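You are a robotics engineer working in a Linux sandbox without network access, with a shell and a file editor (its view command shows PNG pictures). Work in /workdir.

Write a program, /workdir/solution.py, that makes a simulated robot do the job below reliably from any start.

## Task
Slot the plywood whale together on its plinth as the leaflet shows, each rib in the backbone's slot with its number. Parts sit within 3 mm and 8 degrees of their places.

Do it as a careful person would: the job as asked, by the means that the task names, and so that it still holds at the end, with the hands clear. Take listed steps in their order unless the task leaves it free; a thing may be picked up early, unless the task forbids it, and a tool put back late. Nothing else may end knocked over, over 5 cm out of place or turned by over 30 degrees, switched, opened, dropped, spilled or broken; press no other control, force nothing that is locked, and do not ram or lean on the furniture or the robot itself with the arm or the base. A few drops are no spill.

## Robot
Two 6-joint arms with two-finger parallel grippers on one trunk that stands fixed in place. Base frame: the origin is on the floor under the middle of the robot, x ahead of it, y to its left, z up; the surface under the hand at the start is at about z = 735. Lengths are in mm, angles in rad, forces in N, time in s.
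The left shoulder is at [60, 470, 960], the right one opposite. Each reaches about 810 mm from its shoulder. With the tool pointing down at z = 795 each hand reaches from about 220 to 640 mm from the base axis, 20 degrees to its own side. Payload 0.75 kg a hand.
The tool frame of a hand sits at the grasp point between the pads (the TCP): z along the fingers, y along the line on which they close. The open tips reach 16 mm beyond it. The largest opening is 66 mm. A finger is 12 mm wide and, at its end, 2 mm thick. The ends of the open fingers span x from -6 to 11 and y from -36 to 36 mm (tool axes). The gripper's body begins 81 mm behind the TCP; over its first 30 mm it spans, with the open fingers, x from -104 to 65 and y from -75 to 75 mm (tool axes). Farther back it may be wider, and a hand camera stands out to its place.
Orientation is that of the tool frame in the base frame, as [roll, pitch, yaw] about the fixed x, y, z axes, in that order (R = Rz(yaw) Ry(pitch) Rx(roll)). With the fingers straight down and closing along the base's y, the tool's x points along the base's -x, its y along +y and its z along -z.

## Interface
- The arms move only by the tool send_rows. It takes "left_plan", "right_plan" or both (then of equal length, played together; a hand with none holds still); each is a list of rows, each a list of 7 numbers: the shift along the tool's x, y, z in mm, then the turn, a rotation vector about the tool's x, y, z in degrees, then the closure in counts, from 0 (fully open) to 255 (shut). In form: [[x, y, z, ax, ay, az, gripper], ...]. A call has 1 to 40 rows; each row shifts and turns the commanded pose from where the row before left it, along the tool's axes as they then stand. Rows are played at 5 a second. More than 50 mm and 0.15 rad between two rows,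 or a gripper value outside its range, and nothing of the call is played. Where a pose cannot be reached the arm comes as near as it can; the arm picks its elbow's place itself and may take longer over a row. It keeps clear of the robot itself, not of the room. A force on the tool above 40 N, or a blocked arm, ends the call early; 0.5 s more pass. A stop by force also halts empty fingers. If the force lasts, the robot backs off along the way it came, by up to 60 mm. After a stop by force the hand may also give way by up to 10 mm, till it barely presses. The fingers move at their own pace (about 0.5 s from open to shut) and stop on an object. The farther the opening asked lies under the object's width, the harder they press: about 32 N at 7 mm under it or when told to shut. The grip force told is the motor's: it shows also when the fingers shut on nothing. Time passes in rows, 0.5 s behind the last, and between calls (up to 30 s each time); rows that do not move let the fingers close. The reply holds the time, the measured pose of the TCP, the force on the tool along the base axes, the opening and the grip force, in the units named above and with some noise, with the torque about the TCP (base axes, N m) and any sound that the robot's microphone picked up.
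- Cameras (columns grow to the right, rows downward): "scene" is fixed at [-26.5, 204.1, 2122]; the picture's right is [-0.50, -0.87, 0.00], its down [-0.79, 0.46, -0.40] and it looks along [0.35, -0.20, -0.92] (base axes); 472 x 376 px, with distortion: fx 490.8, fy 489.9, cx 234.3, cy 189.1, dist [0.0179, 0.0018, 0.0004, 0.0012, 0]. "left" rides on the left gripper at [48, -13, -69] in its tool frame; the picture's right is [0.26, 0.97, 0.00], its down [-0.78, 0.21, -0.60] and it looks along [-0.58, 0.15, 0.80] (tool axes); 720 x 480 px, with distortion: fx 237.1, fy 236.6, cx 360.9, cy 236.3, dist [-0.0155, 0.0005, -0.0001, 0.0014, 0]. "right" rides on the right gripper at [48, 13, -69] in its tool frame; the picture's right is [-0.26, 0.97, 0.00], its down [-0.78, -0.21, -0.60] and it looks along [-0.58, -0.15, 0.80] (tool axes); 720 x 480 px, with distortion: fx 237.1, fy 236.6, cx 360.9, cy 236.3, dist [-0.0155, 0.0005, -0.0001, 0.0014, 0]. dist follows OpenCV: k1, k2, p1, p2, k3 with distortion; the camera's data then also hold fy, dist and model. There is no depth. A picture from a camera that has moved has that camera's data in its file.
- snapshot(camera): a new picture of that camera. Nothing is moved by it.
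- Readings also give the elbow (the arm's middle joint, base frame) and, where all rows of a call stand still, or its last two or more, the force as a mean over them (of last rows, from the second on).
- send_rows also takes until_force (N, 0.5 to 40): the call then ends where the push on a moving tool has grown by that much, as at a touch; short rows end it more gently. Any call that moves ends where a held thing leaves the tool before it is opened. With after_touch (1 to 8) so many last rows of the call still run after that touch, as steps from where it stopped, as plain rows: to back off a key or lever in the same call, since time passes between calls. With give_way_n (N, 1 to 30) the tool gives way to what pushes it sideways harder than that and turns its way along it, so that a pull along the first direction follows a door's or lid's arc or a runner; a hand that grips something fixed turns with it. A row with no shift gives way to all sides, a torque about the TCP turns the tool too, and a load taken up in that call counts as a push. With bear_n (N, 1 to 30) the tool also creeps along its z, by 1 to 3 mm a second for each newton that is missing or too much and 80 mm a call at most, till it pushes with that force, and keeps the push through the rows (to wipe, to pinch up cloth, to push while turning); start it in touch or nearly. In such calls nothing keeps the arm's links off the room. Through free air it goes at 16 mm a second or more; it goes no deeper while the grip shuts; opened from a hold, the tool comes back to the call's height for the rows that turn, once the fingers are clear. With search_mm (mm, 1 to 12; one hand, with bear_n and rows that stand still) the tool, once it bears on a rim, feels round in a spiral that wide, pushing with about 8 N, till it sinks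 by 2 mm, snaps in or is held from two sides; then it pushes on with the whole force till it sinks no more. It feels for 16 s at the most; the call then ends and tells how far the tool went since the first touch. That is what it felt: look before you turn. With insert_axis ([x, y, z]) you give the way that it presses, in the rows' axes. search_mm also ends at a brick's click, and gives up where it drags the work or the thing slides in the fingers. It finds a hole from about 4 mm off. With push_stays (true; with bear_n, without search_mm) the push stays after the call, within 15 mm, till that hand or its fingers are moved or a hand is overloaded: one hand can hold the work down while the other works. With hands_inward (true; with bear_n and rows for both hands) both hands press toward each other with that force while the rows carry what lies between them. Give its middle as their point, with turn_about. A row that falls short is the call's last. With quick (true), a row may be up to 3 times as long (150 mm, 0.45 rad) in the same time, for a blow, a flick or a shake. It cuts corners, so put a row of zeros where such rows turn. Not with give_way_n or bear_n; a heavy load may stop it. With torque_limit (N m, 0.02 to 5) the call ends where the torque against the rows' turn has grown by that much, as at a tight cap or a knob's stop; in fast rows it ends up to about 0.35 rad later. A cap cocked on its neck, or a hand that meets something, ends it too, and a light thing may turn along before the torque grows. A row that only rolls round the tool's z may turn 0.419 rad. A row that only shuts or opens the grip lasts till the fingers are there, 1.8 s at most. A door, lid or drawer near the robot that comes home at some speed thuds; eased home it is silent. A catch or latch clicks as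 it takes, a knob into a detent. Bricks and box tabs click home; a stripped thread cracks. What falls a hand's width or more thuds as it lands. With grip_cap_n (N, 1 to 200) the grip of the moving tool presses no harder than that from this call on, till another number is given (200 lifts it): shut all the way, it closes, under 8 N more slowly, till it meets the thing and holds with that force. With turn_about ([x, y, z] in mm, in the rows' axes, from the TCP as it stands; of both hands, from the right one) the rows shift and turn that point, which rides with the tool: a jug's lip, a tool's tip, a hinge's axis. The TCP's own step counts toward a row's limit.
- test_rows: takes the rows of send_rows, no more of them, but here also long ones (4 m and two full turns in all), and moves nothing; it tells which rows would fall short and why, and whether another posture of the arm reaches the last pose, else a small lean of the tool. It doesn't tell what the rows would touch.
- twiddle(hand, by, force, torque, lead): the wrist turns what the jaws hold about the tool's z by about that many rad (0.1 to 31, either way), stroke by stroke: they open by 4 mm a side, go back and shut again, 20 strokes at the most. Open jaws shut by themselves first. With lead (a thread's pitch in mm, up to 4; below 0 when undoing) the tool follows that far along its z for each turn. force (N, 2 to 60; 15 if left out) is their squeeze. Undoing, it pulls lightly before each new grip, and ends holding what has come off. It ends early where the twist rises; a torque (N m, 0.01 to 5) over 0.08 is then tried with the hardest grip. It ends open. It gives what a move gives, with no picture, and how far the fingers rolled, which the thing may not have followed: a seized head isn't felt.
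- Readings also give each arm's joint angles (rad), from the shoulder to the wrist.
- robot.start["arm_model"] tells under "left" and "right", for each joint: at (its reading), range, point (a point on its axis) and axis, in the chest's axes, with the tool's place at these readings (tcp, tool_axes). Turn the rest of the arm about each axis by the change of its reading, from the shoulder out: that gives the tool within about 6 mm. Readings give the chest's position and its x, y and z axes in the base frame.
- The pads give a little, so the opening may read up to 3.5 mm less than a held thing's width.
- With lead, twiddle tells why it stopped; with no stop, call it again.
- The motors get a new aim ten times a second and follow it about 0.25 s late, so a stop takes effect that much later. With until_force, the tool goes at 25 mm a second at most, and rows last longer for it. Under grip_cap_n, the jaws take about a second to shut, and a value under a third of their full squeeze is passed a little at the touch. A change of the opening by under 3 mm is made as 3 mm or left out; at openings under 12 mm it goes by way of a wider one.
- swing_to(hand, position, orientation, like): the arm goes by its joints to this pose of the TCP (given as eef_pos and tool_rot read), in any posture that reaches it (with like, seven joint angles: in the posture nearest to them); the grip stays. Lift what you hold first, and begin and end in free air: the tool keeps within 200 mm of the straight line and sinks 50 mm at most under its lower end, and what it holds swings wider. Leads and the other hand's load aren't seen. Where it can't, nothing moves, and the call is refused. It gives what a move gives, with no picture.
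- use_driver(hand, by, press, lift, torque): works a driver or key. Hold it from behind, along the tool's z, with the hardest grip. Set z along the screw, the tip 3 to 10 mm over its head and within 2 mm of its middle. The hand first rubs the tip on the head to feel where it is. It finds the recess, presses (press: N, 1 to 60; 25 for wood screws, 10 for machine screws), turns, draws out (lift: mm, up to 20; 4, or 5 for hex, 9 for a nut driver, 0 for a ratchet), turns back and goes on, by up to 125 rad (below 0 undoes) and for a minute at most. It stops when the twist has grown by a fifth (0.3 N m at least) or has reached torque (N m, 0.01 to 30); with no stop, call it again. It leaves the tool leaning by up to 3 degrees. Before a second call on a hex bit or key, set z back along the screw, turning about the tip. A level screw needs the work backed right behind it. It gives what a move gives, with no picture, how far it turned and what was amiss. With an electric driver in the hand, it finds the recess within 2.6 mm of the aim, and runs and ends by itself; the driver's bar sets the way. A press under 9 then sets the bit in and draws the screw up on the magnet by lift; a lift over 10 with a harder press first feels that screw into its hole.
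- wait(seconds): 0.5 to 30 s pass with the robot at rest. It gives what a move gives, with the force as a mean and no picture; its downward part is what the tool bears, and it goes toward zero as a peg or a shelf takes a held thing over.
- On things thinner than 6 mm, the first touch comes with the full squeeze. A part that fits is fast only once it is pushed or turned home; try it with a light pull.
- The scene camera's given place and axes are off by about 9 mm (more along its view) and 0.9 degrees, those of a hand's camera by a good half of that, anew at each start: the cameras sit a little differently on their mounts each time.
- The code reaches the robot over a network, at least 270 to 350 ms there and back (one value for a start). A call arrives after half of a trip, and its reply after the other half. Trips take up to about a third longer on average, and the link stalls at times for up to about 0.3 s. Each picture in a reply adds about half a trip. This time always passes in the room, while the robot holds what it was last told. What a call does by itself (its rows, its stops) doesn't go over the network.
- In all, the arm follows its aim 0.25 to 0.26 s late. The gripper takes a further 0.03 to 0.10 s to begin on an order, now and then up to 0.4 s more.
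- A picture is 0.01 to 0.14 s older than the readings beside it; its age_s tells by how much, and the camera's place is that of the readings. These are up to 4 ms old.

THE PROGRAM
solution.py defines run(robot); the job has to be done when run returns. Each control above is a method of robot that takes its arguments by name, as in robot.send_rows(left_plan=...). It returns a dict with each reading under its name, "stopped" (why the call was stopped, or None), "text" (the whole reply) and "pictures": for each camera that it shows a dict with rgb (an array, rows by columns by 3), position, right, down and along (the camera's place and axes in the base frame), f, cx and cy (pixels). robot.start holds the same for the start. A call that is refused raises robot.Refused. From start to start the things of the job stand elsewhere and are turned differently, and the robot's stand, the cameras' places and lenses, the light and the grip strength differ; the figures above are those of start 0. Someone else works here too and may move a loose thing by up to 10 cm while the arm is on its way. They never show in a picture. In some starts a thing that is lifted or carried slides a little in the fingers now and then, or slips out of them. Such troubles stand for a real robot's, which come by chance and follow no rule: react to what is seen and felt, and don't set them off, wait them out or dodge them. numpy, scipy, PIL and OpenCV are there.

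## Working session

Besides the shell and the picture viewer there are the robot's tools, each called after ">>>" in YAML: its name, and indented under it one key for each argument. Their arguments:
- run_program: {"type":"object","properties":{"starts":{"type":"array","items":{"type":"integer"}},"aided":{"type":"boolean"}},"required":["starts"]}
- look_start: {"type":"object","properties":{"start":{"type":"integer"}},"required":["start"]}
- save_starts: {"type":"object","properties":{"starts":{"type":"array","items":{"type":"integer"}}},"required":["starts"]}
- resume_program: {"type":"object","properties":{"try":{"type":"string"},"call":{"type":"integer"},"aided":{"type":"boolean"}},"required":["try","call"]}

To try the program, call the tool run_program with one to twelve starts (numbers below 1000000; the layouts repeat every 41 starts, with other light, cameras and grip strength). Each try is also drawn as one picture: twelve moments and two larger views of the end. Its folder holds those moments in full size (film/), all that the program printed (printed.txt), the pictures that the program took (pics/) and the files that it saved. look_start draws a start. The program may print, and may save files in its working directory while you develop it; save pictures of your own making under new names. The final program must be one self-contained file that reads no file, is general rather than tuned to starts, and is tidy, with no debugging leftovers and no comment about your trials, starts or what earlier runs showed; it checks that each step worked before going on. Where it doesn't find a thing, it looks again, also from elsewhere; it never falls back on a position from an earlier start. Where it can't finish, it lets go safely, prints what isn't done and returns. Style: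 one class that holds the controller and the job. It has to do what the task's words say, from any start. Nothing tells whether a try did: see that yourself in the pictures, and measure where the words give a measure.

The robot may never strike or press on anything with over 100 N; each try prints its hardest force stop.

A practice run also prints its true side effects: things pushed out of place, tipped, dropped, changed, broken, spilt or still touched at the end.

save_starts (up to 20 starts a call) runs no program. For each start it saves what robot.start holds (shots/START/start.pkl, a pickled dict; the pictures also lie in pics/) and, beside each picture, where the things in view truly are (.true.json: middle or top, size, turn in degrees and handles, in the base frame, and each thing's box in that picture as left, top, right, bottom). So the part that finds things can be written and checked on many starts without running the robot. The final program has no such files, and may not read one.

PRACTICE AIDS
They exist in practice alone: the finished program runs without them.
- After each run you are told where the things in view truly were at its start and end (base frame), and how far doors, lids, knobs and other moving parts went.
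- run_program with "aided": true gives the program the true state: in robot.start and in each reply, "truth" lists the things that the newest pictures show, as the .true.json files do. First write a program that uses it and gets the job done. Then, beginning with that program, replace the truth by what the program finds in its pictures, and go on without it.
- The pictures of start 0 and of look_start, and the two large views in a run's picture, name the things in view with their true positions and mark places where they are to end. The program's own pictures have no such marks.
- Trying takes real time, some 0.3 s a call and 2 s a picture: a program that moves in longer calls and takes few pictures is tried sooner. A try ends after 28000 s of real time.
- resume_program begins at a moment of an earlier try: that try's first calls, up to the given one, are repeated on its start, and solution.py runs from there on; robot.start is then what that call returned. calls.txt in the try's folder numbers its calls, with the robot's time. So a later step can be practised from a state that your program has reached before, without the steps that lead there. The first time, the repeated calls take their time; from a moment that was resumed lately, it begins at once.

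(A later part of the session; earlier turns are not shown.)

View /workdir/v/w.png

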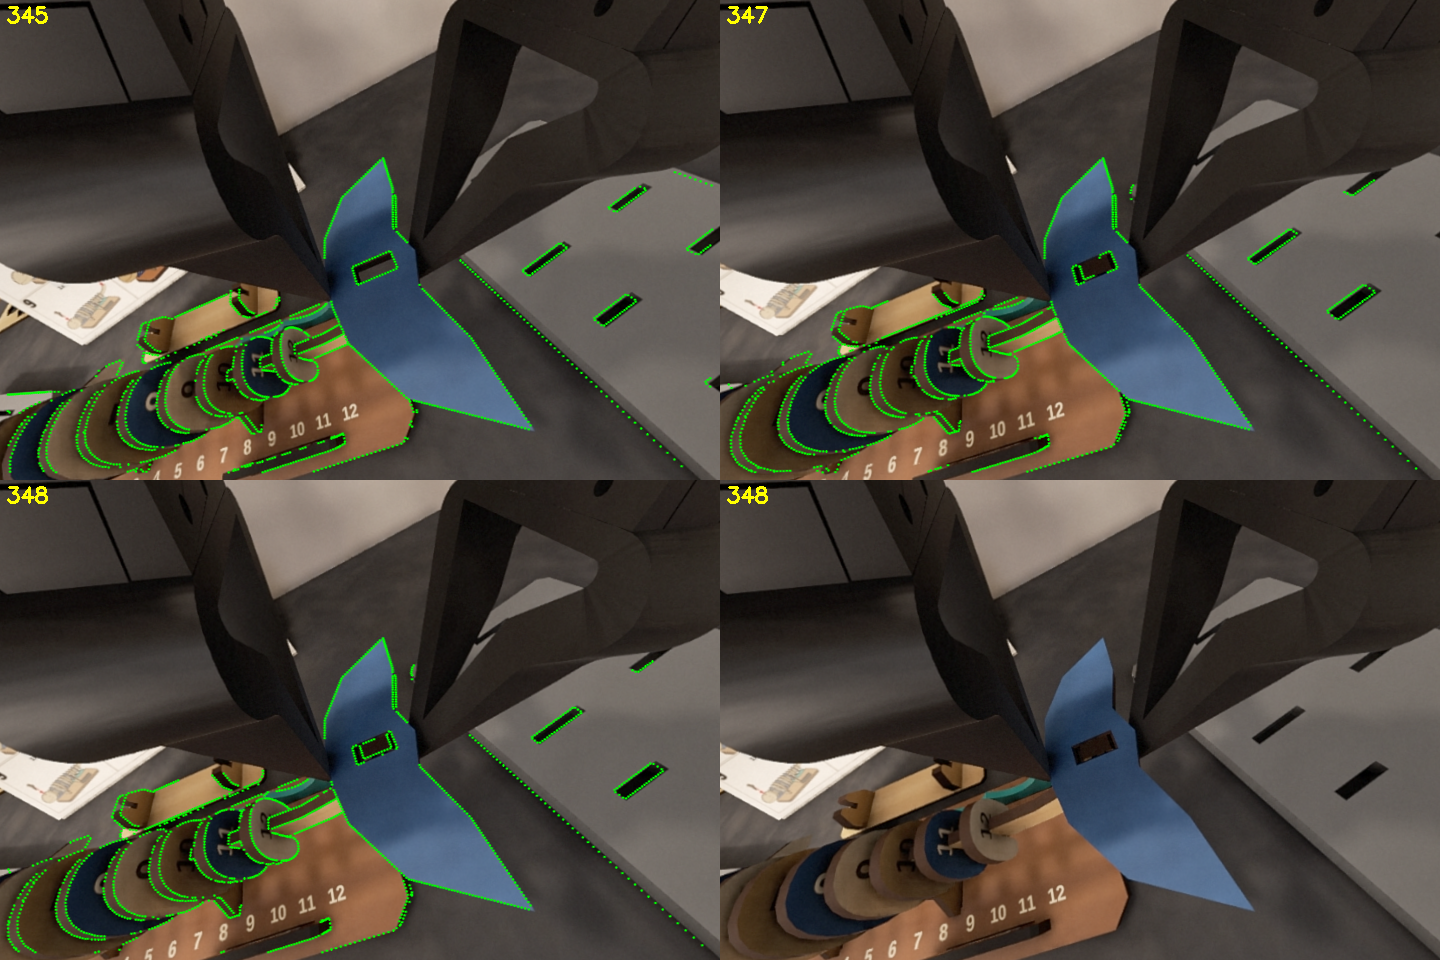

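```bash
cd /workdir && wc -l src/*.py && cat src/a_geom.py src/b_model.py
```

```text
  299 src/a_geom.py
  240 src/b_model.py
  287 src/c_vision.py
  331 src/d_core.py
  107 src/e_plan.py
  342 src/f_job.py
   52 src/x_log.py
 1658 total
from functools import lru_cache
from heapq import heappop, heappush
from itertools import product
from types import SimpleNamespace as Record

import cv2
import numpy as np
from scipy.linalg import block_diag
from scipy.optimize import least_squares
from scipy.spatial.transform import Rotation


# ---------------------------------------------------------------- poses (4 x 4 matrices, mm)

def rot(vector):
    """Rotation matrix of a rotation vector (rad)."""
    return cv2.Rodrigues(np.array(vector, float))[0]


def rotvec(matrix):
    return Rotation.from_matrix(matrix[:3, :3]).as_rotvec()


def pose(shift=(0, 0, 0), rotation=None):
    out = np.eye(4)
    out[:3, 3] = shift
    if rotation is not None:
        out[:3, :3] = rotation
    return out


def move(x=0.0, y=0.0, z=0.0):
    return pose((x, y, z))


def turn(axis, degrees):
    return pose(rotation=rot(np.radians(degrees) * np.eye(3)["xyz".index(axis)]))


def inv(p):
    return pose(-p[:3, :3].T @ p[:3, 3], p[:3, :3].T)


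def twist(six):
    """Pose of a shift (mm) and a rotation vector (rad)."""
    return pose(six[:3], rot(six[3:]))


def untwist(p):
    return np.r_[p[:3, 3], rotvec(p)]


def adjoint(p):
    """Turns a twist in the axes of p into the same twist in the axes that p is given in."""
    out = np.zeros((6, 6))
    out[:3, :3] = out[3:, 3:] = p[:3, :3]
    out[:3, 3:] = np.cross(p[:3, 3], p[:3, :3].T).T
    return out


def between(a, b, share):
    return pose(a[:3, 3] + share * (b[:3, 3] - a[:3, 3]), a[:3, :3] @ rot(share * rotvec(inv(a) @ b)))


def apart(a, b):
    """How far two poses differ, in mm at a hand's length from their origin."""
    return np.linalg.norm(untwist(inv(a) @ b) * (1, 1, 1, 150, 150, 150))


def apply(p, points):
    return np.asarray(points, float) @ p[:3, :3].T + p[:3, 3]


def spread(shift, degrees):
    """Standard deviations of a twist from those of its shift (mm) and its turn (degrees)."""
    return np.r_[np.ones(3) * shift, np.radians(np.ones(3) * degrees)]


def heading(p):
    """Direction of a pose's x axis on the table, in degrees."""
    return np.degrees(np.arctan2(p[1, 0], p[0, 0]))


def level(p, z):
    """The upright pose at height z that is nearest to p."""
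    return move(p[0, 3], p[1, 3], z) @ turn("z", heading(p))


DOWN = turn("y", 180)


def facing(target, distance, yaw=0.0, pitch=0.0, roll=0.0):
    """Tool pose that points at the target from a distance: straight down unless pitched or rolled."""
    return move(*target) @ turn("z", yaw) @ turn("y", -pitch) @ turn("x", roll) @ DOWN @ move(z=-distance)


# ---------------------------------------------------------------- arm kinematics

def arm_geometry(model, chest):
    """Link lengths of an arm: waist, shoulder, elbow and a wrist whose three axes meet."""
    shoulder, elbow, wrist, tcp = apply(chest, [*np.array(model["point"])[[1, 3, 5]], model["tcp"]])
    upper = np.linalg.norm(elbow - shoulder)
    return Record(shoulder=shoulder, upper=upper, fore=np.linalg.norm(wrist - elbow),
                  hand=np.linalg.norm(tcp - wrist), limits=np.delete(model["range"], 2, 0),
                  crook=np.arccos((elbow - shoulder)[2] / upper) - model["at"][1])


def joint_frames(arm, joints):
    """The frame behind each joint, and last the tool's."""
    waist, shoulder, elbow, roll, pitch, spin = np.degrees(joints)
    crook = np.degrees(arm.crook)
    frames = [move(*arm.shoulder) @ turn("z", -waist)]
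    for link in (turn("y", shoulder + crook), move(z=arm.upper) @ turn("y", elbow - crook),
                 move(z=arm.fore) @ turn("z", -roll), turn("y", pitch), turn("z", -spin), move(z=arm.hand)):
        frames.append(frames[-1] @ link)
    return frames


def tool_at(arm, joints):
    return joint_frames(arm, joints)[-1]


def wrist_offset(arm, tool):
    return tool[:3, 3] - arm.hand * tool[:3, 2] - arm.shoulder


def joints_for(arm, tool):
    """Joint angles for a tool pose; the arm stretches toward one that is too far."""
    x, y, z = offset = wrist_offset(arm, tool)
    far = np.linalg.norm(offset)
    bend = np.arccos(np.clip((far ** 2 - arm.upper ** 2 - arm.fore ** 2) / (2 * arm.upper * arm.fore), -1, 1))
    waist = -np.arctan2(y, x)
    slope = np.arctan2(np.hypot(x, y), z) - np.arctan2(arm.fore * np.sin(bend), arm.upper + arm.fore * np.cos(bend))
    wrist = rot((0, -slope - bend, 0)) @ rot((0, 0, waist)) @ tool[:3, :3]
    return np.array([waist, slope - arm.crook, bend + arm.crook, -np.arctan2(wrist[1, 2], wrist[0, 2]),
                     np.arccos(np.clip(wrist[2, 2], -1, 1)), -np.arctan2(wrist[2, 1], -wrist[2, 0])])


def reach_margin(arm, tool):
    """How far (mm, or hundredths of a radian) a tool pose lies inside what the arm does well."""
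    joints = joints_for(arm, tool)
    room = np.minimum(joints - arm.limits[:, 0], arm.limits[:, 1] - joints)
    far = np.linalg.norm(wrist_offset(arm, tool))
    return min(arm.upper + arm.fore - 4 - far, far - 230, 100 * (room.min() - 0.06), 100 * (joints[4] - 0.3))


def raised(arm, tool, height):
    """A tool pose lifted, and drawn in toward the shoulder if it were out of reach otherwise."""
    tool = move(z=height) @ tool
    x, y, z = wrist_offset(arm, tool)
    keep = min(1, np.sqrt((arm.upper + arm.fore - 4) ** 2 - z * z) / np.hypot(x, y))
    return move(x * (keep - 1), y * (keep - 1)) @ tool


def joint_axes(arm, joints):
    """How the tool twists with each joint."""
    frames = joint_frames(arm, joints)
    axes = [adjoint(inv(frames[-1]) @ frame)[:, axis] for frame, axis in zip(frames, (5, 4, 4, 5, 4, 5))]
    return np.transpose(axes) * (-1, 1, 1, -1, 1, -1)


def true_tool(arm, reading, errors):
    """Where the tool truly is at a reading, and how it twists with each of the arm's errors.

    These are a twist of the tool, a twist of the stand, the joints' zeros and the joints' sag.
    """
    joints = joints_for(arm, reading)
    axes = joint_axes(arm, joints)
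    sag = np.r_[reading[2, :3], np.cross((0, 0, -100), reading[2, :3])] @ axes / 400
    stand = adjoint(inv(reading) @ move(*arm.shoulder))
    bent = inv(tool_at(arm, joints)) @ tool_at(arm, joints + errors[12:18] + sag * errors[18:])
    tool = reading @ twist(stand @ errors[6:12]) @ bent @ twist(errors[:6])
    return tool, np.hstack([np.eye(6), stand, axes, axes * sag])


ARM_ERRORS = np.r_[spread(1.5, 1), spread(1.5, 0.2), 0.01, 0.012, 0.012, 0.05, 0.05, 0.05, np.full(6, 0.01)]

# The soft joints: how far (rad) each trails its aim by friction, what share of that it makes up
# during a call, and how far the aim itself is off at each move.
FRICTION = np.array([0.0035, 0.015, 0.008, 0.0024, 0.0024, 0.0026])
CREEP = np.array([0.14, 0.05, 0.1, 0.1, 0.1, 0.1])
JITTER = spread(0.55, 0.11)


def even_draws(count, size):
    """Normal draws whose mean is exactly zero and whose covariance is exactly one."""
    half = np.linalg.qr(np.random.default_rng(0).normal(size=(count // 2, size)))[0]
    return np.vstack([half, -half]) * np.sqrt(count / 2)


DRAWS = even_draws(80, 18)


def joint_cases(arm, joints):
    """Likely cases of an arm's sag and friction, and of the jitter of a move that ends at these angles."""
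    habits = arm.habits + DRAWS[:, :12] @ np.linalg.cholesky(arm.doubt).T
    axes = joint_axes(arm, joints) / JITTER[:, None]
    jitter = DRAWS[:, 12:] @ axes @ np.linalg.inv(axes.T @ axes + np.eye(6) / 0.04 ** 2)
    return Record(habits=habits, offset=habits[:, :6] + jitter, friction=abs(habits[:, 6:]))


def come_to_rest(cases, joints, commands):
    """Where the joints end in each case, when they start at these angles and are given these commands."""
    for command in commands:
        aim = command + cases.offset
        joints = np.clip(joints, aim - cases.friction, aim + cases.friction)
    return joints + CREEP * (aim - joints)


def learn_habits(arm, path, joints):
    """Corrects an arm's sag and friction by the angles that it has reached in free air.

    The path holds the angles that it started at, and then its commands.
    """
    far = np.linalg.norm(path[-1] - path[0])
    kept = np.r_[np.ones(6), np.full(6, np.exp(-0.3 * far - 0.01))]
    arm.habits = arm.habits * kept + (1 - kept) * np.tile(FRICTION, 2)
    drift = np.r_[np.full(6, 0.0002 ** 2 + (0.015 * far) ** 2), (1 - kept[6:] ** 2) * (FRICTION / 7) ** 2]
    arm.doubt = arm.doubt * np.outer(kept, kept) + np.diag(drift)
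    cases = joint_cases(arm, path[-1])
    ends = come_to_rest(cases, path[0], path[1:])
    both = np.cov(np.c_[cases.habits, ends].T, bias=True)
    gain = both[:12, 12:] @ np.linalg.inv(1.2 * both[12:, 12:] + np.eye(6) * 0.0012 ** 2)
    arm.habits = arm.habits + gain @ (joints - ends.mean(0))
    arm.doubt = arm.doubt - gain @ both[12:, :12]


# ---------------------------------------------------------------- meshes

def mesh(points, faces, materials):
    points = np.array(points, float)
    normals = np.array([np.cross(points[f], np.roll(points[f], -1, 0)).sum(0) for f in faces])
    sides = {}
    for k, face in enumerate(faces):
        for a, b in zip(face, np.roll(face, -1)):
            sides.setdefault((min(a, b), max(a, b)), []).append(k)
    return Record(points=points, faces=[np.array(f) for f in faces], materials=np.array(materials),
                  normals=normals / np.linalg.norm(normals, axis=1)[:, None],
                  first=np.array([f[0] for f in faces]), edges=np.array(list(sides)),
                  edge_faces=np.array([(s[0], s[-1]) for s in sides.values()]))


def edge_points(shape, spacing):
    a, b = shape.points[shape.edges.T]
    return np.vstack([np.linspace(p, q, int(np.linalg.norm(q - p) / spacing) + 1, endpoint=False) for p, q in zip(a, b)])


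def gap(shape, points):
    """Least distance of points from a convex mesh (or a little less); negative if one is inside."""
    offsets = np.einsum("ij,ij->i", shape.normals, shape.points[shape.first])
    return (shape.normals @ points.T - offsets[:, None]).max(0).min(initial=np.inf)


def anticlockwise(outline):
    outline = np.array(outline, float)
    return outline if cv2.contourArea(outline.astype("f4"), True) > 0 else outline[::-1]


def loft(low, high, cap, rim, marks=()):
    """Solid between two outlines in space; marks are (outline, material) patches upon it."""
    n = len(low)
    points = [*low, *high]
    faces = [list(range(n - 1, -1, -1)), list(range(n, 2 * n))]
    faces += [[k, (k + 1) % n, n + (k + 1) % n, n + k] for k in range(n)]
    materials = [cap, cap] + [rim] * n
    for outline, material in marks:
        faces.append(list(range(len(points), len(points) + len(outline))))
        points += list(outline)
        materials.append(material)
    return mesh(points, faces, materials)


def slab(outline, low, high, cap, rim, marks=(), frame=np.eye(4)):
    """An outline in x and y drawn out along z, with flat marks on both faces."""
    def at(shape, z):
        return apply(frame, np.c_[anticlockwise(shape), np.full(len(shape), z)])
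    patches = [(at(shape, high + 0.05), material) for shape, material in marks]
    patches += [(at(shape, low - 0.05)[::-1], material) for shape, material in marks]
    return loft(at(outline, low), at(outline, high), cap, rim, patches)


def joined(*shapes):
    starts = np.cumsum([0] + [len(shape.points) for shape in shapes])
    return mesh(np.vstack([shape.points for shape in shapes]),
                [face + start for shape, start in zip(shapes, starts) for face in shape.faces],
                np.concatenate([shape.materials for shape in shapes]))


def box(x0, x1, y0, y1, corner=0.0):
    if not corner:
        return [(x0, y0), (x1, y0), (x1, y1), (x0, y1)]
    return [(x0 + corner, y0), (x1 - corner, y0), (x1, y0 + corner), (x1, y1 - corner),
            (x1 - corner, y1), (x0 + corner, y1), (x0, y1 - corner), (x0, y0 + corner)]


def mirrored(half):
    """A whole outline from its right half."""
    return list(half) + [(-x, y) for x, y in reversed(half) if x]



# ---------------------------------------------------------------- the kit, as measured (mm)

UNKNOWN, HIDDEN, BLACK, PLY, BURNT, BLUE, WHITE, CHERRY, GREY, SEA, TEAL, SKY, TABLE, INK = range(14)
PALETTE = np.array([(90, 90, 90), (12, 12, 12), (14, 13, 12), (175, 140, 90), (62, 40, 28), (52, 82, 120),
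                    (175, 165, 152), (170, 115, 76), (116, 108, 100), (42, 68, 145), (32, 122, 112),
                    (88, 122, 168), (66, 60, 56), (30, 20, 14)], float)
TABLE_TOP = 735.0
UPRIGHT = turn("x", 90)


def plate(outline, face, rim=BURNT, marks=()):
    """A part cut from 6 mm sheet: it stands in the x-z plane, its foot at z = 0."""
    return slab(outline, -3, 3, face, rim, marks, UPRIGHT)


def block(x0, x1, y0, y1, z0, z1, material=HIDDEN):
    return slab(box(x0, x1, y0, y1), z0, z1, material, material)


def bounding_box(shape):
    return block(*np.c_[shape.points.min(0), shape.points.max(0)].ravel())


def mouth(x, y, length, width):
    return box(x - length / 2, x + length / 2, y - width / 2, y + width / 2), INK


def notch(x, edge, end):
    """The outline of a slot with a flared mouth, from left to right."""
    throat = edge + np.sign(end - edge) * 4
    return [(x - 5.1, edge), (x - 3.15, throat), (x - 3.15, end), (x + 3.15, end), (x + 3.15, throat), (x + 5.1, edge)]


def tab(length, depth):
    return [(length / 2 - 1.5, 0), (length / 2, 2), (length / 2, depth)]


TAB_DEPTH = 14.0
RIB_SIZES = [(52, 67.2), (58, 74.4), (62, 80.2), (64, 83), (62, 81), (59.2, 77.2), (55, 72.7), (50, 67),
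             (45.2, 60.5), (40, 54.1), (36, 48.5), (32, 42.9)]
RIB_SLOT_SHARE = 0.461
RIB_SLOTS = [(-148 + 24 * k, 32.4 if k > 8 else 34, 17.2 + 1.35 * max(k - 8, 0)) for k in range(12)]
LEG_SLOTS = {"front leg": -88, "hind leg": 32}


def rib_outline(number):
    width, height = RIB_SIZES[number - 1]
    angles = np.radians([-57, -43, -28, -14, *np.linspace(0, 90, 8)])
    rise = np.where(angles < 0, -0.545, 0.53) * abs(np.sin(angles)) ** 0.84
    side = np.c_[width / 2 * np.round(np.cos(angles), 9) ** 0.84, height * np.round(0.47 + rise, 3)].tolist()
    if number == 3:
        side[1:5] = [(26.4, 13.6), (36.2, 14.3), (69, 9), (61.5, 21.8), (31.2, 40.2)]
    return mirrored(notch(0, 0, RIB_SLOT_SHARE * height)[3:] + side)


WAVE = mirrored(tab(100, TAB_DEPTH) + [(70, TAB_DEPTH)] + [
    (70 - k * 70 / 12, (25.2, 26.1, 28, 31.2, 36)[min(k % 8, 8 - k % 8)]) for k in range(13)])
NAME_PLATE = mirrored(tab(70, TAB_DEPTH) + [(48, TAB_DEPTH), (48, 30), (44, 34)])
LEG = mirrored(tab(44, TAB_DEPTH) + [(28, TAB_DEPTH), (28, 18), (15.1, 34.2), (13.2, 86)] + notch(0, 86, 72.3)[:2:-1])
SPOUT = mirrored(notch(0, 0, 14)[3:] + [(11.5, 0), (11.5, 22.6), (7.6, 34), (13, 43.3), (22.1, 39.8), (25.2, 48.2),
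                                        (17.1, 57.2), (7.2, 54.4), (0, 64.2)])
FLUKE = mirrored([(0, -19.3), (8.9, -18.8), (22, -16.1), (41, -3.2), (53.9, 22), (32.1, 19.2), (13, 12.3), (0, 16.1)])
BACKBONE = ([(-155, 0), (-158, -8.2), (-170, -16.2), (-190, -18.2), (-212, -15.2), (-229, -5.3), (-236.3, 10),
             (-238.5, 29.3), (-230.5, 48.9), (-214.7, 60)] + notch(-188.1, 62, 48)
            + [(-170, 62), (-161, 52), (-157, 36)] + [point for slot in RIB_SLOTS for point in notch(*slot)]
            + [(140, 32), (164.8, 40.2), (176, 52.1), (182.8, 52.1), (182.8, 63.5), (184.6, 66), (195.4, 66),
               (197.2, 63.5), (197.2, 52.1), (204.2, 52.1), (197.6, 39.2), (177.8, 24.7), (149, 14.5), (45, 0)]
            + notch(32, 0, 7.8)[::-1] + notch(-88, 0, 7.8)[::-1])
EYE = [(-184.6 + 4 * np.cos(a), 26 + 4 * np.sin(a)) for a in np.arange(12) * np.pi / 6]

OUTLINES = {"name plate": NAME_PLATE, "teal wave": WAVE, "blue wave": WAVE, "front leg": LEG, "hind leg": LEG,
            "backbone": BACKBONE, **{f"rib {k}": rib_outline(k) for k in range(1, 13)}, "fluke": FLUKE, "spout": SPOUT}
LOOKS = {"name plate": (BLACK, BLACK), "teal wave": (TEAL, TEAL), "blue wave": (SEA, SEA), "front leg": (PLY,),
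         "hind leg": (PLY,), "backbone": (PLY, BURNT, [(EYE, INK)]), "spout": (WHITE,),
         "fluke": (SKY, BURNT, [mouth(0, 0, 7.8, 15.8)]),
         **{f"rib {k + 1}": ((PLY, BLUE, WHITE)[k % 3],) for k in range(12)}}
RACKS = {"left rack": {"blue wave": (0, -135), "rib 1": (46, -81), "spout": (-46, -81), "rib 2": (46, -27),
                       "rib 6": (-46, -27), "rib 3": (0, 27), "rib 4": (46, 81), "rib 5": (-46, 81),
                       "front leg": (0, 135)},
         "right rack": {"name plate": (0, -135), "teal wave": (0, -81), "rib 10": (46, -27), "rib 12": (-46, -27),
                        "rib 11": (46, 27), "rib 9": (-46, 27), "rib 7": (46, 81), "rib 8": (-46, 81),
                        "hind leg": (0, 135)}}
RACK_DEPTH = 12.5
BRACKET = mirrored([(21.9, 5.5), (21.9, 19.2), (12.2, 35.3)])


def face_points(name, spacing):
    """A grid on both faces of a part."""
    outline = np.array(OUTLINES[name], "f4")
    grid = product(*[np.arange(low, high, spacing) for low, high in zip(outline.min(0), outline.max(0))])
    return np.array([(x, y, z) for x, z in grid if cv2.pointPolygonTest(outline, (x, z), False) >= 0 for y in (-3, 3)])


def rack_mouth(name, x, y):
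    points = edge_points(SHAPES[name], 0.5)
    return mouth(x, y, 2 * points[points[:, 2] < RACK_DEPTH, 0].max() + 0.5, 6.5)


SHAPES = {name: plate(outline, *LOOKS[name]) for name, outline in OUTLINES.items()}
SHAPES.update({rack: slab(box(-92, 92, -158, 158, 8), 0, 16.3, GREY, GREY,
                          [rack_mouth(name, x, y) for name, (x, y) in slots.items()])
               for rack, slots in RACKS.items()})
SHAPES["plinth"] = slab(box(-165, 165, -63, 63, 14), 0, 20, CHERRY, BURNT,
                        [mouth(-78, 46.9, 102.5, 8.55), mouth(78, 46.9, 102.5, 8.55), mouth(60, -50, 72.5, 8.6),
                         *[mouth(x, 0, 8.6, 46.5) for x in LEG_SLOTS.values()]])
SHAPES["rest"] = joined(slab(box(-158.2, 42.2, -24.2, 24.2, 5.4), 0, 5.5, PLY, BURNT),
                        *[slab(BRACKET, -5.9, 5.9, PLY, BURNT, (), move(x) @ turn("z", 90) @ UPRIGHT) for x in (-124, 8)])
SHAPES["block"] = block(-12, 12, -10, 10, 0, 17.6)
SHAPES["leaflet"] = slab(box(-280, 280, 0, 304), -100, 0, HIDDEN, HIDDEN, (), turn("x", 60))
SHAPES["trunk"] = block(-200, 175, -600, 600, -300, -108)
CONVEX = ("plinth", "left rack", "right rack", "leaflet", "trunk")
EDGE_POINTS = {name: edge_points(shape, 8 if name in CONVEX else 3) for name, shape in SHAPES.items()}
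SKIN_POINTS = {**EDGE_POINTS, **{name: np.vstack([EDGE_POINTS[name], face_points(name, 4)]) for name in OUTLINES}}

# Where each part waits, and how deep it sits there.
STORES = {name: (rack, move(x, y, 4), RACK_DEPTH) for rack, slots in RACKS.items() for name, (x, y) in slots.items()}
STORES["backbone"] = ("rest", move(z=21.5), 14)
STORES["fluke"] = ("block", move(z=20.6) @ turn("x", -90), 0)

# Where each part belongs, in the leaflet's order, and how far above that it meets the mouths of its slots.
ACROSS = turn("z", 90)
SEATS = {"name plate": ("plinth", move(60, -50, 8), (12,)),
         "teal wave": ("plinth", move(78, 46.9, 8), (12,)),
         "blue wave": ("plinth", move(-78, 46.9, 8), (12,)),
         **{leg: ("plinth", move(x, 0, 8) @ ACROSS, (12,)) for leg, x in LEG_SLOTS.items()},
         "backbone": ("plinth", move(z=71.8), (22, 8)),
         **{f"rib {k + 1}": ("backbone", move(x, 0, end - RIB_SLOT_SHARE * size[1]) @ ACROSS,
                             (edge - end + RIB_SLOT_SHARE * size[1], RIB_SLOT_SHARE * size[1], edge - end))
            for k, ((x, edge, end), size) in enumerate(zip(RIB_SLOTS, RIB_SIZES))},
         "fluke": ("backbone", move(190, 0, 55.1) @ turn("z", -90) @ turn("x", -90), (14,)),
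         "spout": ("backbone", move(-188.1, 0, 32) @ ACROSS, (30, 15))}

# Parts that would tip the backbone off its legs, the hand that keeps it down meanwhile, and where.
STEADY = {**dict.fromkeys(("rib 1", "rib 2", "rib 3"), ("right", "backbone", (32, 0, 34))),
          **dict.fromkeys(("rib 9", "rib 10", "rib 11", "rib 12", "fluke"), ("left", "rib 4", (0, 0, RIB_SIZES[3][1]))),
          "spout": ("right", "rib 8", (0, 0, RIB_SIZES[7][1]))}


# ---------------------------------------------------------------- the hand, in the tool's frame

def finger(side, material):
    tip = [(-2.46, 0.05, 16.5), (7.46, 0, 16), (7.46, 1.8, 16), (-2.46, 1.8, 16.5)]
    root = [(-23.1, 5.75, -40), (18.35, 6.2, -40), (18.35, 26.95, -40), (-23.1, 26.95, -40)]
    return loft(*[(np.array(ring) * (1, side, 1))[::side] for ring in (root, tip)], material, material)


def knuckle(side):
    front = [(-20, 3, -22), (16, 3, -22), (16, 27, -22), (-20, 27, -22)]
    back = [(-32, 2, -72), (31, 2, -72), (31, 62, -72), (-32, 62, -72)]
    return loft(*[(np.array(ring) * (1, side, 1))[::side] for ring in (back, front)], HIDDEN, HIDDEN)


JAWS = {(side, shown): (finger(side, BLACK if shown else HIDDEN), knuckle(side))
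        for side in (1, -1) for shown in (False, True)}
PALM = [block(-32, 32, -75, 75, -120, -72), block(-106, -30, -28, 28, -158, -88),
        block(30, 66, -26, 26, -100, -58), block(-36, 36, -36, 36, -235, -120)]
PAD = move(2.5, 0, 8)


def jaws(opening, shown=False):
    return [(shape, move(y=side * opening / 2)) for side in (1, -1) for shape in JAWS[side, shown]]


def hand_solids(opening):
    return jaws(opening) + [(shape, np.eye(4)) for shape in PALM]


@lru_cache(maxsize=64)
def hand_points(opening):
    return np.vstack([apply(place, edge_points(shape, 8)) for shape, place in hand_solids(opening)])


# ---------------------------------------------------------------- ways to hold a part

def face_anchors(name):
    """Points of a part that the fingers may aim at, each with a cost."""
    if name == "backbone":
        return [((x, 8), ((x + 64) / 25) ** 2) for x in (-64, -40, -88, -16, -112, -136)]
    if "wave" in name:
        return [((x, 22), abs(x) / 50) for x in (0, -47, 47, -60, 60)]
    if name == "name plate":
        return [((x, 20), abs(x) / 50) for x in (0, -30, 30)]
    if name == "fluke":
        return [((x, 4), 1) for x in (-30, 30)]
    height = max(z for _, z in OUTLINES[name])
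    return [((0, share * height), cost) for share, cost in ((0.6, 0), (0.4, 0.3))]


def face_grasps(name):
    """Pad poses in a part's frame with a finger on each face, leaning in the part's plane."""
    outline = np.array(OUTLINES[name], "f4")
    hull = cv2.convexHull(outline) if "leg" in name or "rib" in name and name != "rib 3" else outline
    for anchor, cost in face_anchors(name):
        for lean in (0, -15, 15, -30, 30, -45, 45, -60, 60, -75, 75, -105, 105):
            back = np.array([np.sin(np.radians(lean)), np.cos(np.radians(lean))])
            edge = max(far for far in range(-20, 80) if cv2.pointPolygonTest(hull, tuple(anchor + far * back), False) >= 0)
            for depth, more in ((9, 0), (5.5, 1.5), (2, 4)):
                x, z = anchor + (edge - depth) * back
                yield move(x, 0, z) @ turn("y", lean) @ DOWN, 6.0, 22.0, cost + more + (lean / 35) ** 2


def edge_grasps(name):
    """Pad poses in a part's frame with a finger on each of two opposite edges, tilted out of its plane."""
    if name == "fluke":
        for tilt in (0, -20, 20, -40, 40):
            for cant in (0, -13, 13, -26, 26, 36):
                sin, cos = np.sin(np.radians(cant)), np.cos(np.radians(cant))
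                pad = move(z=-1.6) @ turn("x", -90 - cant) @ turn("y", tilt) @ move(z=abs(17.7 * abs(sin) - 3 * cos) - 5.5)
                yield pad, 35.4 * cos + 6 * abs(sin), 12.0, (tilt / 35) ** 2 + (cant / 12) ** 2
        return
    if name == "backbone":
        for x in (-52, -76, -28, -100, -4, -124):
            for tilt in (-25, 25, -36, 36, -45, 45, -54, 54, -63, 63):
                pad = move(x, 0, 25.5) @ turn("x", tilt) @ move(z=8.3) @ ACROSS @ DOWN
                yield pad, 41.7, 2.2, 4 + ((x + 64) / 25) ** 2 + (tilt / 45) ** 2
        return
    if "leg" in name:
        holds = [(0, 76, 27.1, 14, 1.5)]
    elif "rib" in name and name != "rib 3":
        width, height = RIB_SIZES[int(name[4:]) - 1]
        holds = [(0, 0.47 * height + up, width - abs(up) / 10, min(12, 66 - width), 3 + abs(up) / 8) for up in (2, 12, -10)]
    else:
        holds = []
    for x, z, width, slack, cost in holds:
        for tilt in (0, -12, 12, -24, 24, -36, 36, -50, 50, -70, 70):
            yield move(x, 0, z) @ turn("x", tilt) @ ACROSS @ DOWN, width, slack, cost + (tilt / 35) ** 2


def grasps_of(name):
    """Each way to hold a part: the tool's pose in its frame, the width held, the room to open beyond that,
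    and whether the fingers must come and go along their own length."""
    for pad, width, slack, cost in [*face_grasps(name), *edge_grasps(name)]:
        for flip in (0, 180):
            tool = pad @ turn("z", flip) @ inv(PAD)
            if min(gap(shape, apply(inv(tool @ place), EDGE_POINTS[name])) for shape, place in hand_solids(width + 2)) > -0.3:
                yield Record(tool=tool, width=width, slack=slack, cost=cost,
                             axial=width > 7 and name in ("backbone", "fluke"))
```

```bash
cd /workdir && cat src/c_vision.py
```

```text
# ---------------------------------------------------------------- pictures

NEAR = 12.0


def make_view(picture):
    """A picture with its lens; `pose` is the camera's pose as the robot gives it."""
    axes = np.array([picture["right"], picture["down"], picture["along"]], float).T
    rgb = np.asarray(picture["rgb"], "f4")
    return Record(rgb=rgb, size=np.array(rgb.shape[1::-1]),
                  pose=pose(picture["position"], Rotation.from_matrix(axes).as_matrix()),
                  focal=np.array([picture["f"], picture.get("fy", picture["f"])]),
                  centre=np.array([picture["cx"], picture["cy"]]),
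                  dist=np.array(picture.get("dist", np.zeros(5)), float))


def project(view, points):
    """Undistorted pixels of points in the camera's frame."""
    return points[..., :2] / np.maximum(points[..., 2:], 1e-3) * view.focal + view.centre


def colours_at(view, pixels):
    """The picture's colours at a 2-D array of undistorted pixels."""
    x, y = np.moveaxis(np.clip((pixels - view.centre) / view.focal, -3, 3), -1, 0)
    k1, k2, p1, p2 = view.dist[:4]
    r2 = x * x + y * y
    radial = 1 + k1 * r2 + k2 * r2 * r2
    u = (x * radial + 2 * p1 * x * y + p2 * (r2 + 2 * x * x)) * view.focal[0] + view.centre[0]
    v = (y * radial + p1 * (r2 + 2 * y * y) + 2 * p2 * x * y) * view.focal[1] + view.centre[1]
    return cv2.remap(view.rgb, u.astype("f4"), v.astype("f4"), cv2.INTER_LINEAR,
                     borderMode=cv2.BORDER_REPLICATE)


def clip_near(polygon):
    out = []
    for a, b in zip(polygon, np.roll(polygon, -1, 0)):
        if a[2] >= NEAR:
            out.append(a)
        if (a[2] >= NEAR) != (b[2] >= NEAR):
            out.append(a + (b - a) * (NEAR - a[2]) / (b[2] - a[2]))
    return np.array(out)


def render(view, bodies):
    """Which face of which body each pixel shows; bodies are (mesh, pose in the camera's frame)."""
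    width, height = view.size
    face_at = np.zeros((height, width), np.int32)
    nearness = np.zeros((height, width), "f4")
    columns, rows = np.arange(width, dtype="f4"), np.arange(height, dtype="f4")[:, None]
    planes, materials, shades, starts = [np.zeros((1, 3))], [[UNKNOWN]], [[1.0]], []
    count = 1
    for shape, place in bodies:
        points = apply(place, shape.points)
        normals = shape.normals @ place[:3, :3].T
        offsets = np.einsum("ij,ij->i", normals, points[shape.first])
        plane = normals / np.minimum(offsets, -1e-6)[:, None]
        plane[:, :2] /= view.focal
        plane[:, 2] -= plane[:, :2] @ view.centre
        pixels = project(view, points)
        ahead = points[:, 2] >= NEAR
        outside = (pixels.max(0) < 0).any() or (pixels.min(0) > view.size).any()
        for k in np.flatnonzero(offsets < -1e-3) if ahead.any() and not outside else ():
            face = shape.faces[k]
            if not ahead[face].any():
                continue
            outline = pixels[face] if ahead[face].all() else project(view, clip_near(points[face]))
            x0, y0 = np.maximum(outline.min(0), 0).astype(int)
            x1, y1 = np.minimum(outline.max(0) + 2, view.size).astype(int)
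            if x1 <= x0 or y1 <= y0:
                continue
            mask = np.zeros((y1 - y0, x1 - x0), np.uint8)
            cv2.fillPoly(mask, [np.round((outline - (x0, y0)) * 16).astype(np.int32)], 1, shift=4)
            a, b, c = plane[k].astype("f4")
            near = np.minimum(a * columns[x0:x1] + b * rows[y0:y1] + c,
                              1 / max(points[face, 2].min(), NEAR) * 1.001)
            front = (mask > 0) & (near > nearness[y0:y1, x0:x1])
            nearness[y0:y1, x0:x1][front] = near[front]
            face_at[y0:y1, x0:x1][front] = count + k
        starts.append(count)
        count += len(plane)
        planes.append(plane)
        materials.append(shape.materials)
        shades.append(0.45 + 0.55 * np.maximum(normals @ view.pose[2, :3], 0))
    return Record(face_at=face_at, planes=np.vstack(planes), starts=starts,
                  materials=np.concatenate(materials), shades=np.concatenate(shades))


def edge_samples(view, bodies, wanted, spacing):
    """Points on the visible edges of the wanted bodies, with the materials on either side."""
    drawn = render(view, bodies)
    found = []
    for index in wanted:
        shape, place = bodies[index]
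        points = apply(place, shape.points)
        a, b = points[shape.edges[:, 0]], points[shape.edges[:, 1]]
        depth = np.maximum(np.minimum(a[:, 2], b[:, 2]), 50)
        counts = np.clip(np.round(np.linalg.norm(b - a, axis=1) * view.focal[0] / depth / spacing), 1, 90)
        counts = counts.astype(int)
        edge = np.repeat(np.arange(len(a)), counts)
        share = (np.arange(len(edge)) - np.repeat(np.cumsum(counts) - counts, counts) + 0.5) / counts[edge]
        along = (b - a)[edge]
        spot = a[edge] + along * share[:, None]
        pixel = project(view, spot)
        tangent = project(view, spot + 1e-3 * along) - pixel
        length = np.linalg.norm(tangent, axis=1) + 1e-12
        normal = tangent[:, ::-1] * (1, -1) / length[:, None]
        keep = (spot[:, 2] > NEAR) & (pixel > 7).all(1) & (pixel < view.size - 8).all(1) & (length > 2e-3)
        keep &= (length * 1e3 / counts[edge] > 0.4 * spacing) | (np.arange(len(edge)) % 2 == 0)
        edge, spot, pixel, normal = edge[keep], spot[keep], pixel[keep], normal[keep]
        beside = np.round(pixel[:, None] + normal[:, None] * np.array([-2.8, -1.6, 1.6, 2.8])[:, None]).astype(int)
        faces = drawn.face_at[beside[..., 1], beside[..., 0]]
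        material = drawn.materials[faces]
        own = shape.edge_faces[edge] + drawn.starts[index]
        keep = (faces[:, 1:3, None] == own[:, None]).any((1, 2))
        near = np.einsum("nkj,nj->nk", drawn.planes[faces[:, 1:3]], np.c_[pixel, np.ones(len(pixel))])
        keep &= (near * spot[:, 2:] < 1.004).all(1)
        keep &= (material[:, 0] == material[:, 1]) & (material[:, 2] == material[:, 3])
        keep &= (material[:, 1] != material[:, 2]) & (material != HIDDEN).all(1)
        found.append((spot[keep], pixel[keep], normal[keep], material[keep, 1:3],
                      drawn.shades[faces[keep, 1:3]], np.full(keep.sum(), index)))
    spot, pixel, normal, sides, shades, body = [np.concatenate(column) for column in zip(*found)]
    first, second = np.moveaxis(PALETTE[sides] * shades[..., None], 1, 0)
    size = np.linalg.norm(second - first, axis=1) + 1e-6
    sure = np.clip(size / (0.3 * np.linalg.norm(first + second, axis=1)) - 0.3, 0, 1) * (sides != UNKNOWN).all(1)
    return Record(spot=spot, pixel=pixel, normal=normal, sides=sides, shades=shades, body=body,
                  step=(second - first) / size[:, None], sure=sure)


def tint(colour):
    """Hue of a colour, drawn toward grey where it is too dark to tell."""
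    logs = np.log(colour + 14.0)
    return np.stack([logs[..., 0] - logs[..., 1], logs[..., 2] - logs[..., 1]], -1)


def likeness(colour, material, light):
    """How well colours fit a material (0 to 1), whatever the shade that it lies in."""
    expected = PALETTE[material]
    ratio = (colour.sum(-1) + 6) / (expected.sum(-1) + 6)
    shade = np.clip(ratio, 0.3 * light, 1.7)
    miss = ((tint(colour) - tint(expected * shade[..., None])) ** 2).sum(-1) / 0.2 ** 2
    miss = miss + (np.log(ratio / shade) / 0.3) ** 2
    return np.where(material == UNKNOWN, 0.6, np.exp(-0.5 * miss))


def edge_candidates(view, samples, reach, keep=4):
    """The best few colour steps on each sample's normal: their offsets (px) and scores."""
    steps = np.arange(-reach - 3, reach + 4)
    line = samples.pixel[:, None] + samples.normal[:, None] * steps[:, None]
    across = samples.normal[:, None, ::-1] * (1, -1)
    profile = sum(colours_at(view, line + across * k) for k in (-1, 0, 1)) / 3
    before, after = profile[:, :-4], profile[:, 4:]
    slope = profile[:, 3:-1] - profile[:, 1:-3]
    size = np.linalg.norm(slope, axis=-1)
    agree = np.einsum("ntc,nc->nt", slope, samples.step) / (size + 1e-6)
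    sure = samples.sure[:, None]
    agree = (1 - sure) * (0.8 + 0.2 * agree) + sure * np.clip(0.35 + 0.9 * agree, 0, 1)
    contrast = size / (7 + 0.08 * np.linalg.norm(before + after, axis=-1) / 2)
    score = contrast ** 2 / (1 + contrast ** 2) * agree
    for side, colour in enumerate((before, after)):
        score *= 0.2 + 0.8 * likeness(colour, samples.sides[:, side, None], samples.shades[:, side, None])
    low, mid, high = size[:, :-2], size[:, 1:-1], size[:, 2:]
    score = np.where((mid >= low) & (mid > high), score[:, 1:-1], 0)
    offset = steps[3:-3] + 0.5 * (high - low) / np.maximum(2 * mid - low - high, 1e-6)
    best = np.argsort(-score, 1)[:, :keep]
    score = np.take_along_axis(score, best, 1)
    return np.where(score > 0, np.take_along_axis(offset, best, 1), 0), score


def sensitivity(view, samples, frame):
    """How far each sample moves along its normal (px) under a twist of the given frame."""
    gain = samples.normal * view.focal / samples.spot[:, 2:]
    pull = np.c_[gain, -(gain * samples.spot[:, :2]).sum(1) / samples.spot[:, 2]] @ frame[:3, :3]
    return np.c_[pull, np.cross(apply(inv(frame), samples.spot), pull)]


SAMPLE_WEIGHT = 0.25


def settle(jacobian, offset, score, start, widths):
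    """Robust least squares on the candidates, with a unit prior on every parameter."""
    now = start.copy()
    for width in widths:
        miss = offset - (jacobian @ (now - start))[:, None]
        weight = score * np.exp(-0.5 * (miss / width) ** 2)
        weight /= weight.sum(1, keepdims=True) + 0.12
        weight *= SAMPLE_WEIGHT / width ** 2
        info = (jacobian.T * weight.sum(1)) @ jacobian + np.eye(len(now))
        now = now + np.linalg.solve(info, jacobian.T @ (weight * miss).sum(1) - now)
    return now, info


def support(offset, score, shift, width):
    return (score * np.exp(-0.5 * ((offset - shift[:, None]) / width) ** 2)).max(1)


def best_start(jacobian, offset, score, start, reach):
    """Tries many draws from the prior and settles the most promising of them."""
    draws = np.random.default_rng(0).normal(size=(200 * reach, len(start))) - start
    draws[0] = 0
    grid = np.arange(-reach - 1, reach + 2)
    table = (score[:, None] * np.exp(-0.5 * ((offset[:, None] - grid[:, None]) / (1.5 + reach / 16)) ** 2)).max(2)
    table[:, [0, -1]] = 0
    some = np.arange(0, len(score), max(1, len(score) // 300))
    cells = np.clip(np.round(draws @ jacobian[some].T).astype(int) + reach + 1, 0, len(grid) - 1)
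    results = []
    for k in [0, *np.argsort(-table[some, cells].sum(1))[:9]]:
        shifted = offset - (jacobian @ draws[k])[:, None]
        now, _ = settle(jacobian, shifted, score, start + draws[k], np.geomspace(3 + reach / 10, 1, 10))
        merit = support(offset, score, jacobian @ (now - start), 1.2).sum() - now @ now
        results.append((merit, now))
    return max(results, key=lambda result: result[0])[1]


def refine(view, bodies, wanted, slopes, state, reach):
    """One round of laying the wanted bodies' edges on the picture's, looking at most `reach` px aside.

    slopes[k] tells how body k twists with each of the unknowns, which now stand at `state`.
    """
    samples = edge_samples(view, bodies, wanted, 4 if reach < 8 else 6)
    samples.state, samples.info, samples.hit, samples.reach = state, np.eye(len(state)), np.zeros(0, bool), 3
    if not len(samples.spot):
        return samples
    jacobian = np.zeros((len(samples.spot), len(state)))
    for k in wanted:
        jacobian[samples.body == k] = sensitivity(view, samples, bodies[k][1])[samples.body == k] @ slopes[k]
    reach = samples.reach = int(min(reach, 5 + 3.5 * np.percentile(np.linalg.norm(jacobian, axis=1), 90)))
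    offset, score = edge_candidates(view, samples, reach, 4 + reach // 12)
    if reach >= 8:
        samples.state = best_start(jacobian, offset, score, state, reach)
    else:
        widths = (2.5, 2, 1.5, 1.2, 1, 1, 0.8, 0.8) if reach > 3 else (1.2, 1, 0.8, 0.7, 0.6, 0.6)
        samples.state, samples.info = settle(jacobian, offset, score, state, widths)
    samples.shift = jacobian @ (samples.state - state)
    samples.hit = support(offset, score, samples.shift, 1.0) > 0.12
    return samples


def flattened(view, plane, half, cell):
    """The picture as it lies on a plane (given in the camera's frame), and where the plane is in it."""
    x, y = np.meshgrid(*[np.arange(-n, n + 1) * cell for n in half])
    points = apply(plane, np.dstack([x, y, 0 * x]))
    pixels = project(view, points)
    return colours_at(view, pixels), (points[..., 2] > NEAR) & (pixels > 0).all(2) & (pixels < view.size - 1).all(2)


def template(eye, bodies, plane, half, cell):
    """How bodies on the table would look from the eye, flattened on a plane (all in the base frame)."""
    along = plane[:3, 3] - eye
    distance = np.linalg.norm(along)
    aim = pose(eye, Rotation.align_vectors([along], [(0, 0, 1)])[0].as_matrix())
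    size = int(2.6 * np.hypot(*half))
    view = Record(size=np.array([size, size]), focal=np.full(2, distance / cell), centre=np.full(2, size / 2),
                  dist=np.zeros(5), pose=aim)
    drawn = render(view, [(shape, inv(aim) @ place) for shape, place in bodies])
    colours = PALETTE[np.where(drawn.materials == UNKNOWN, TABLE, drawn.materials)]
    view.rgb = cv2.GaussianBlur(colours[drawn.face_at].astype("f4"), (0, 0), 0.9)
    return flattened(view, inv(aim) @ plane, half, cell)[0]


def vivid(picture):
    """A picture in which hue counts for more than brightness."""
    roots = np.sqrt(picture)
    return 4 * roots - 3 * roots.mean(2, keepdims=True)


def best_match(view, eye, bodies, middle, span, angles, cell):
    """Slides and turns the bodies over the table about `middle`; gives the best likeness and move."""
    points = np.vstack([apply(inv(middle) @ place, shape.points) for shape, place in bodies])
    half = ((abs(points[:, :2]).max(0) + 12) / cell).astype(int)
    model = vivid(template(eye[:3, 3], bodies, middle, half, cell))
    slide = int(span / cell)
    best = (-1.0, np.eye(4))
    for angle in angles:
        plane = middle @ turn("z", angle)
        picture, inside = flattened(view, inv(eye) @ plane, half + slide, cell)
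        picture[~inside] = PALETTE[TABLE]
        scores = cv2.matchTemplate(vivid(picture) + grain(picture.shape), model, cv2.TM_CCOEFF_NORMED)
        _, score, _, at = cv2.minMaxLoc(scores)
        if score > best[0]:
            best = (score, plane @ move(*(np.array(at) - slide) * cell) @ inv(middle))
    return best


def grain(shape):
    """A little noise, so that a blank stretch of table is like nothing."""
    return np.random.default_rng(0).normal(0, 0.35, shape).astype("f4")
```

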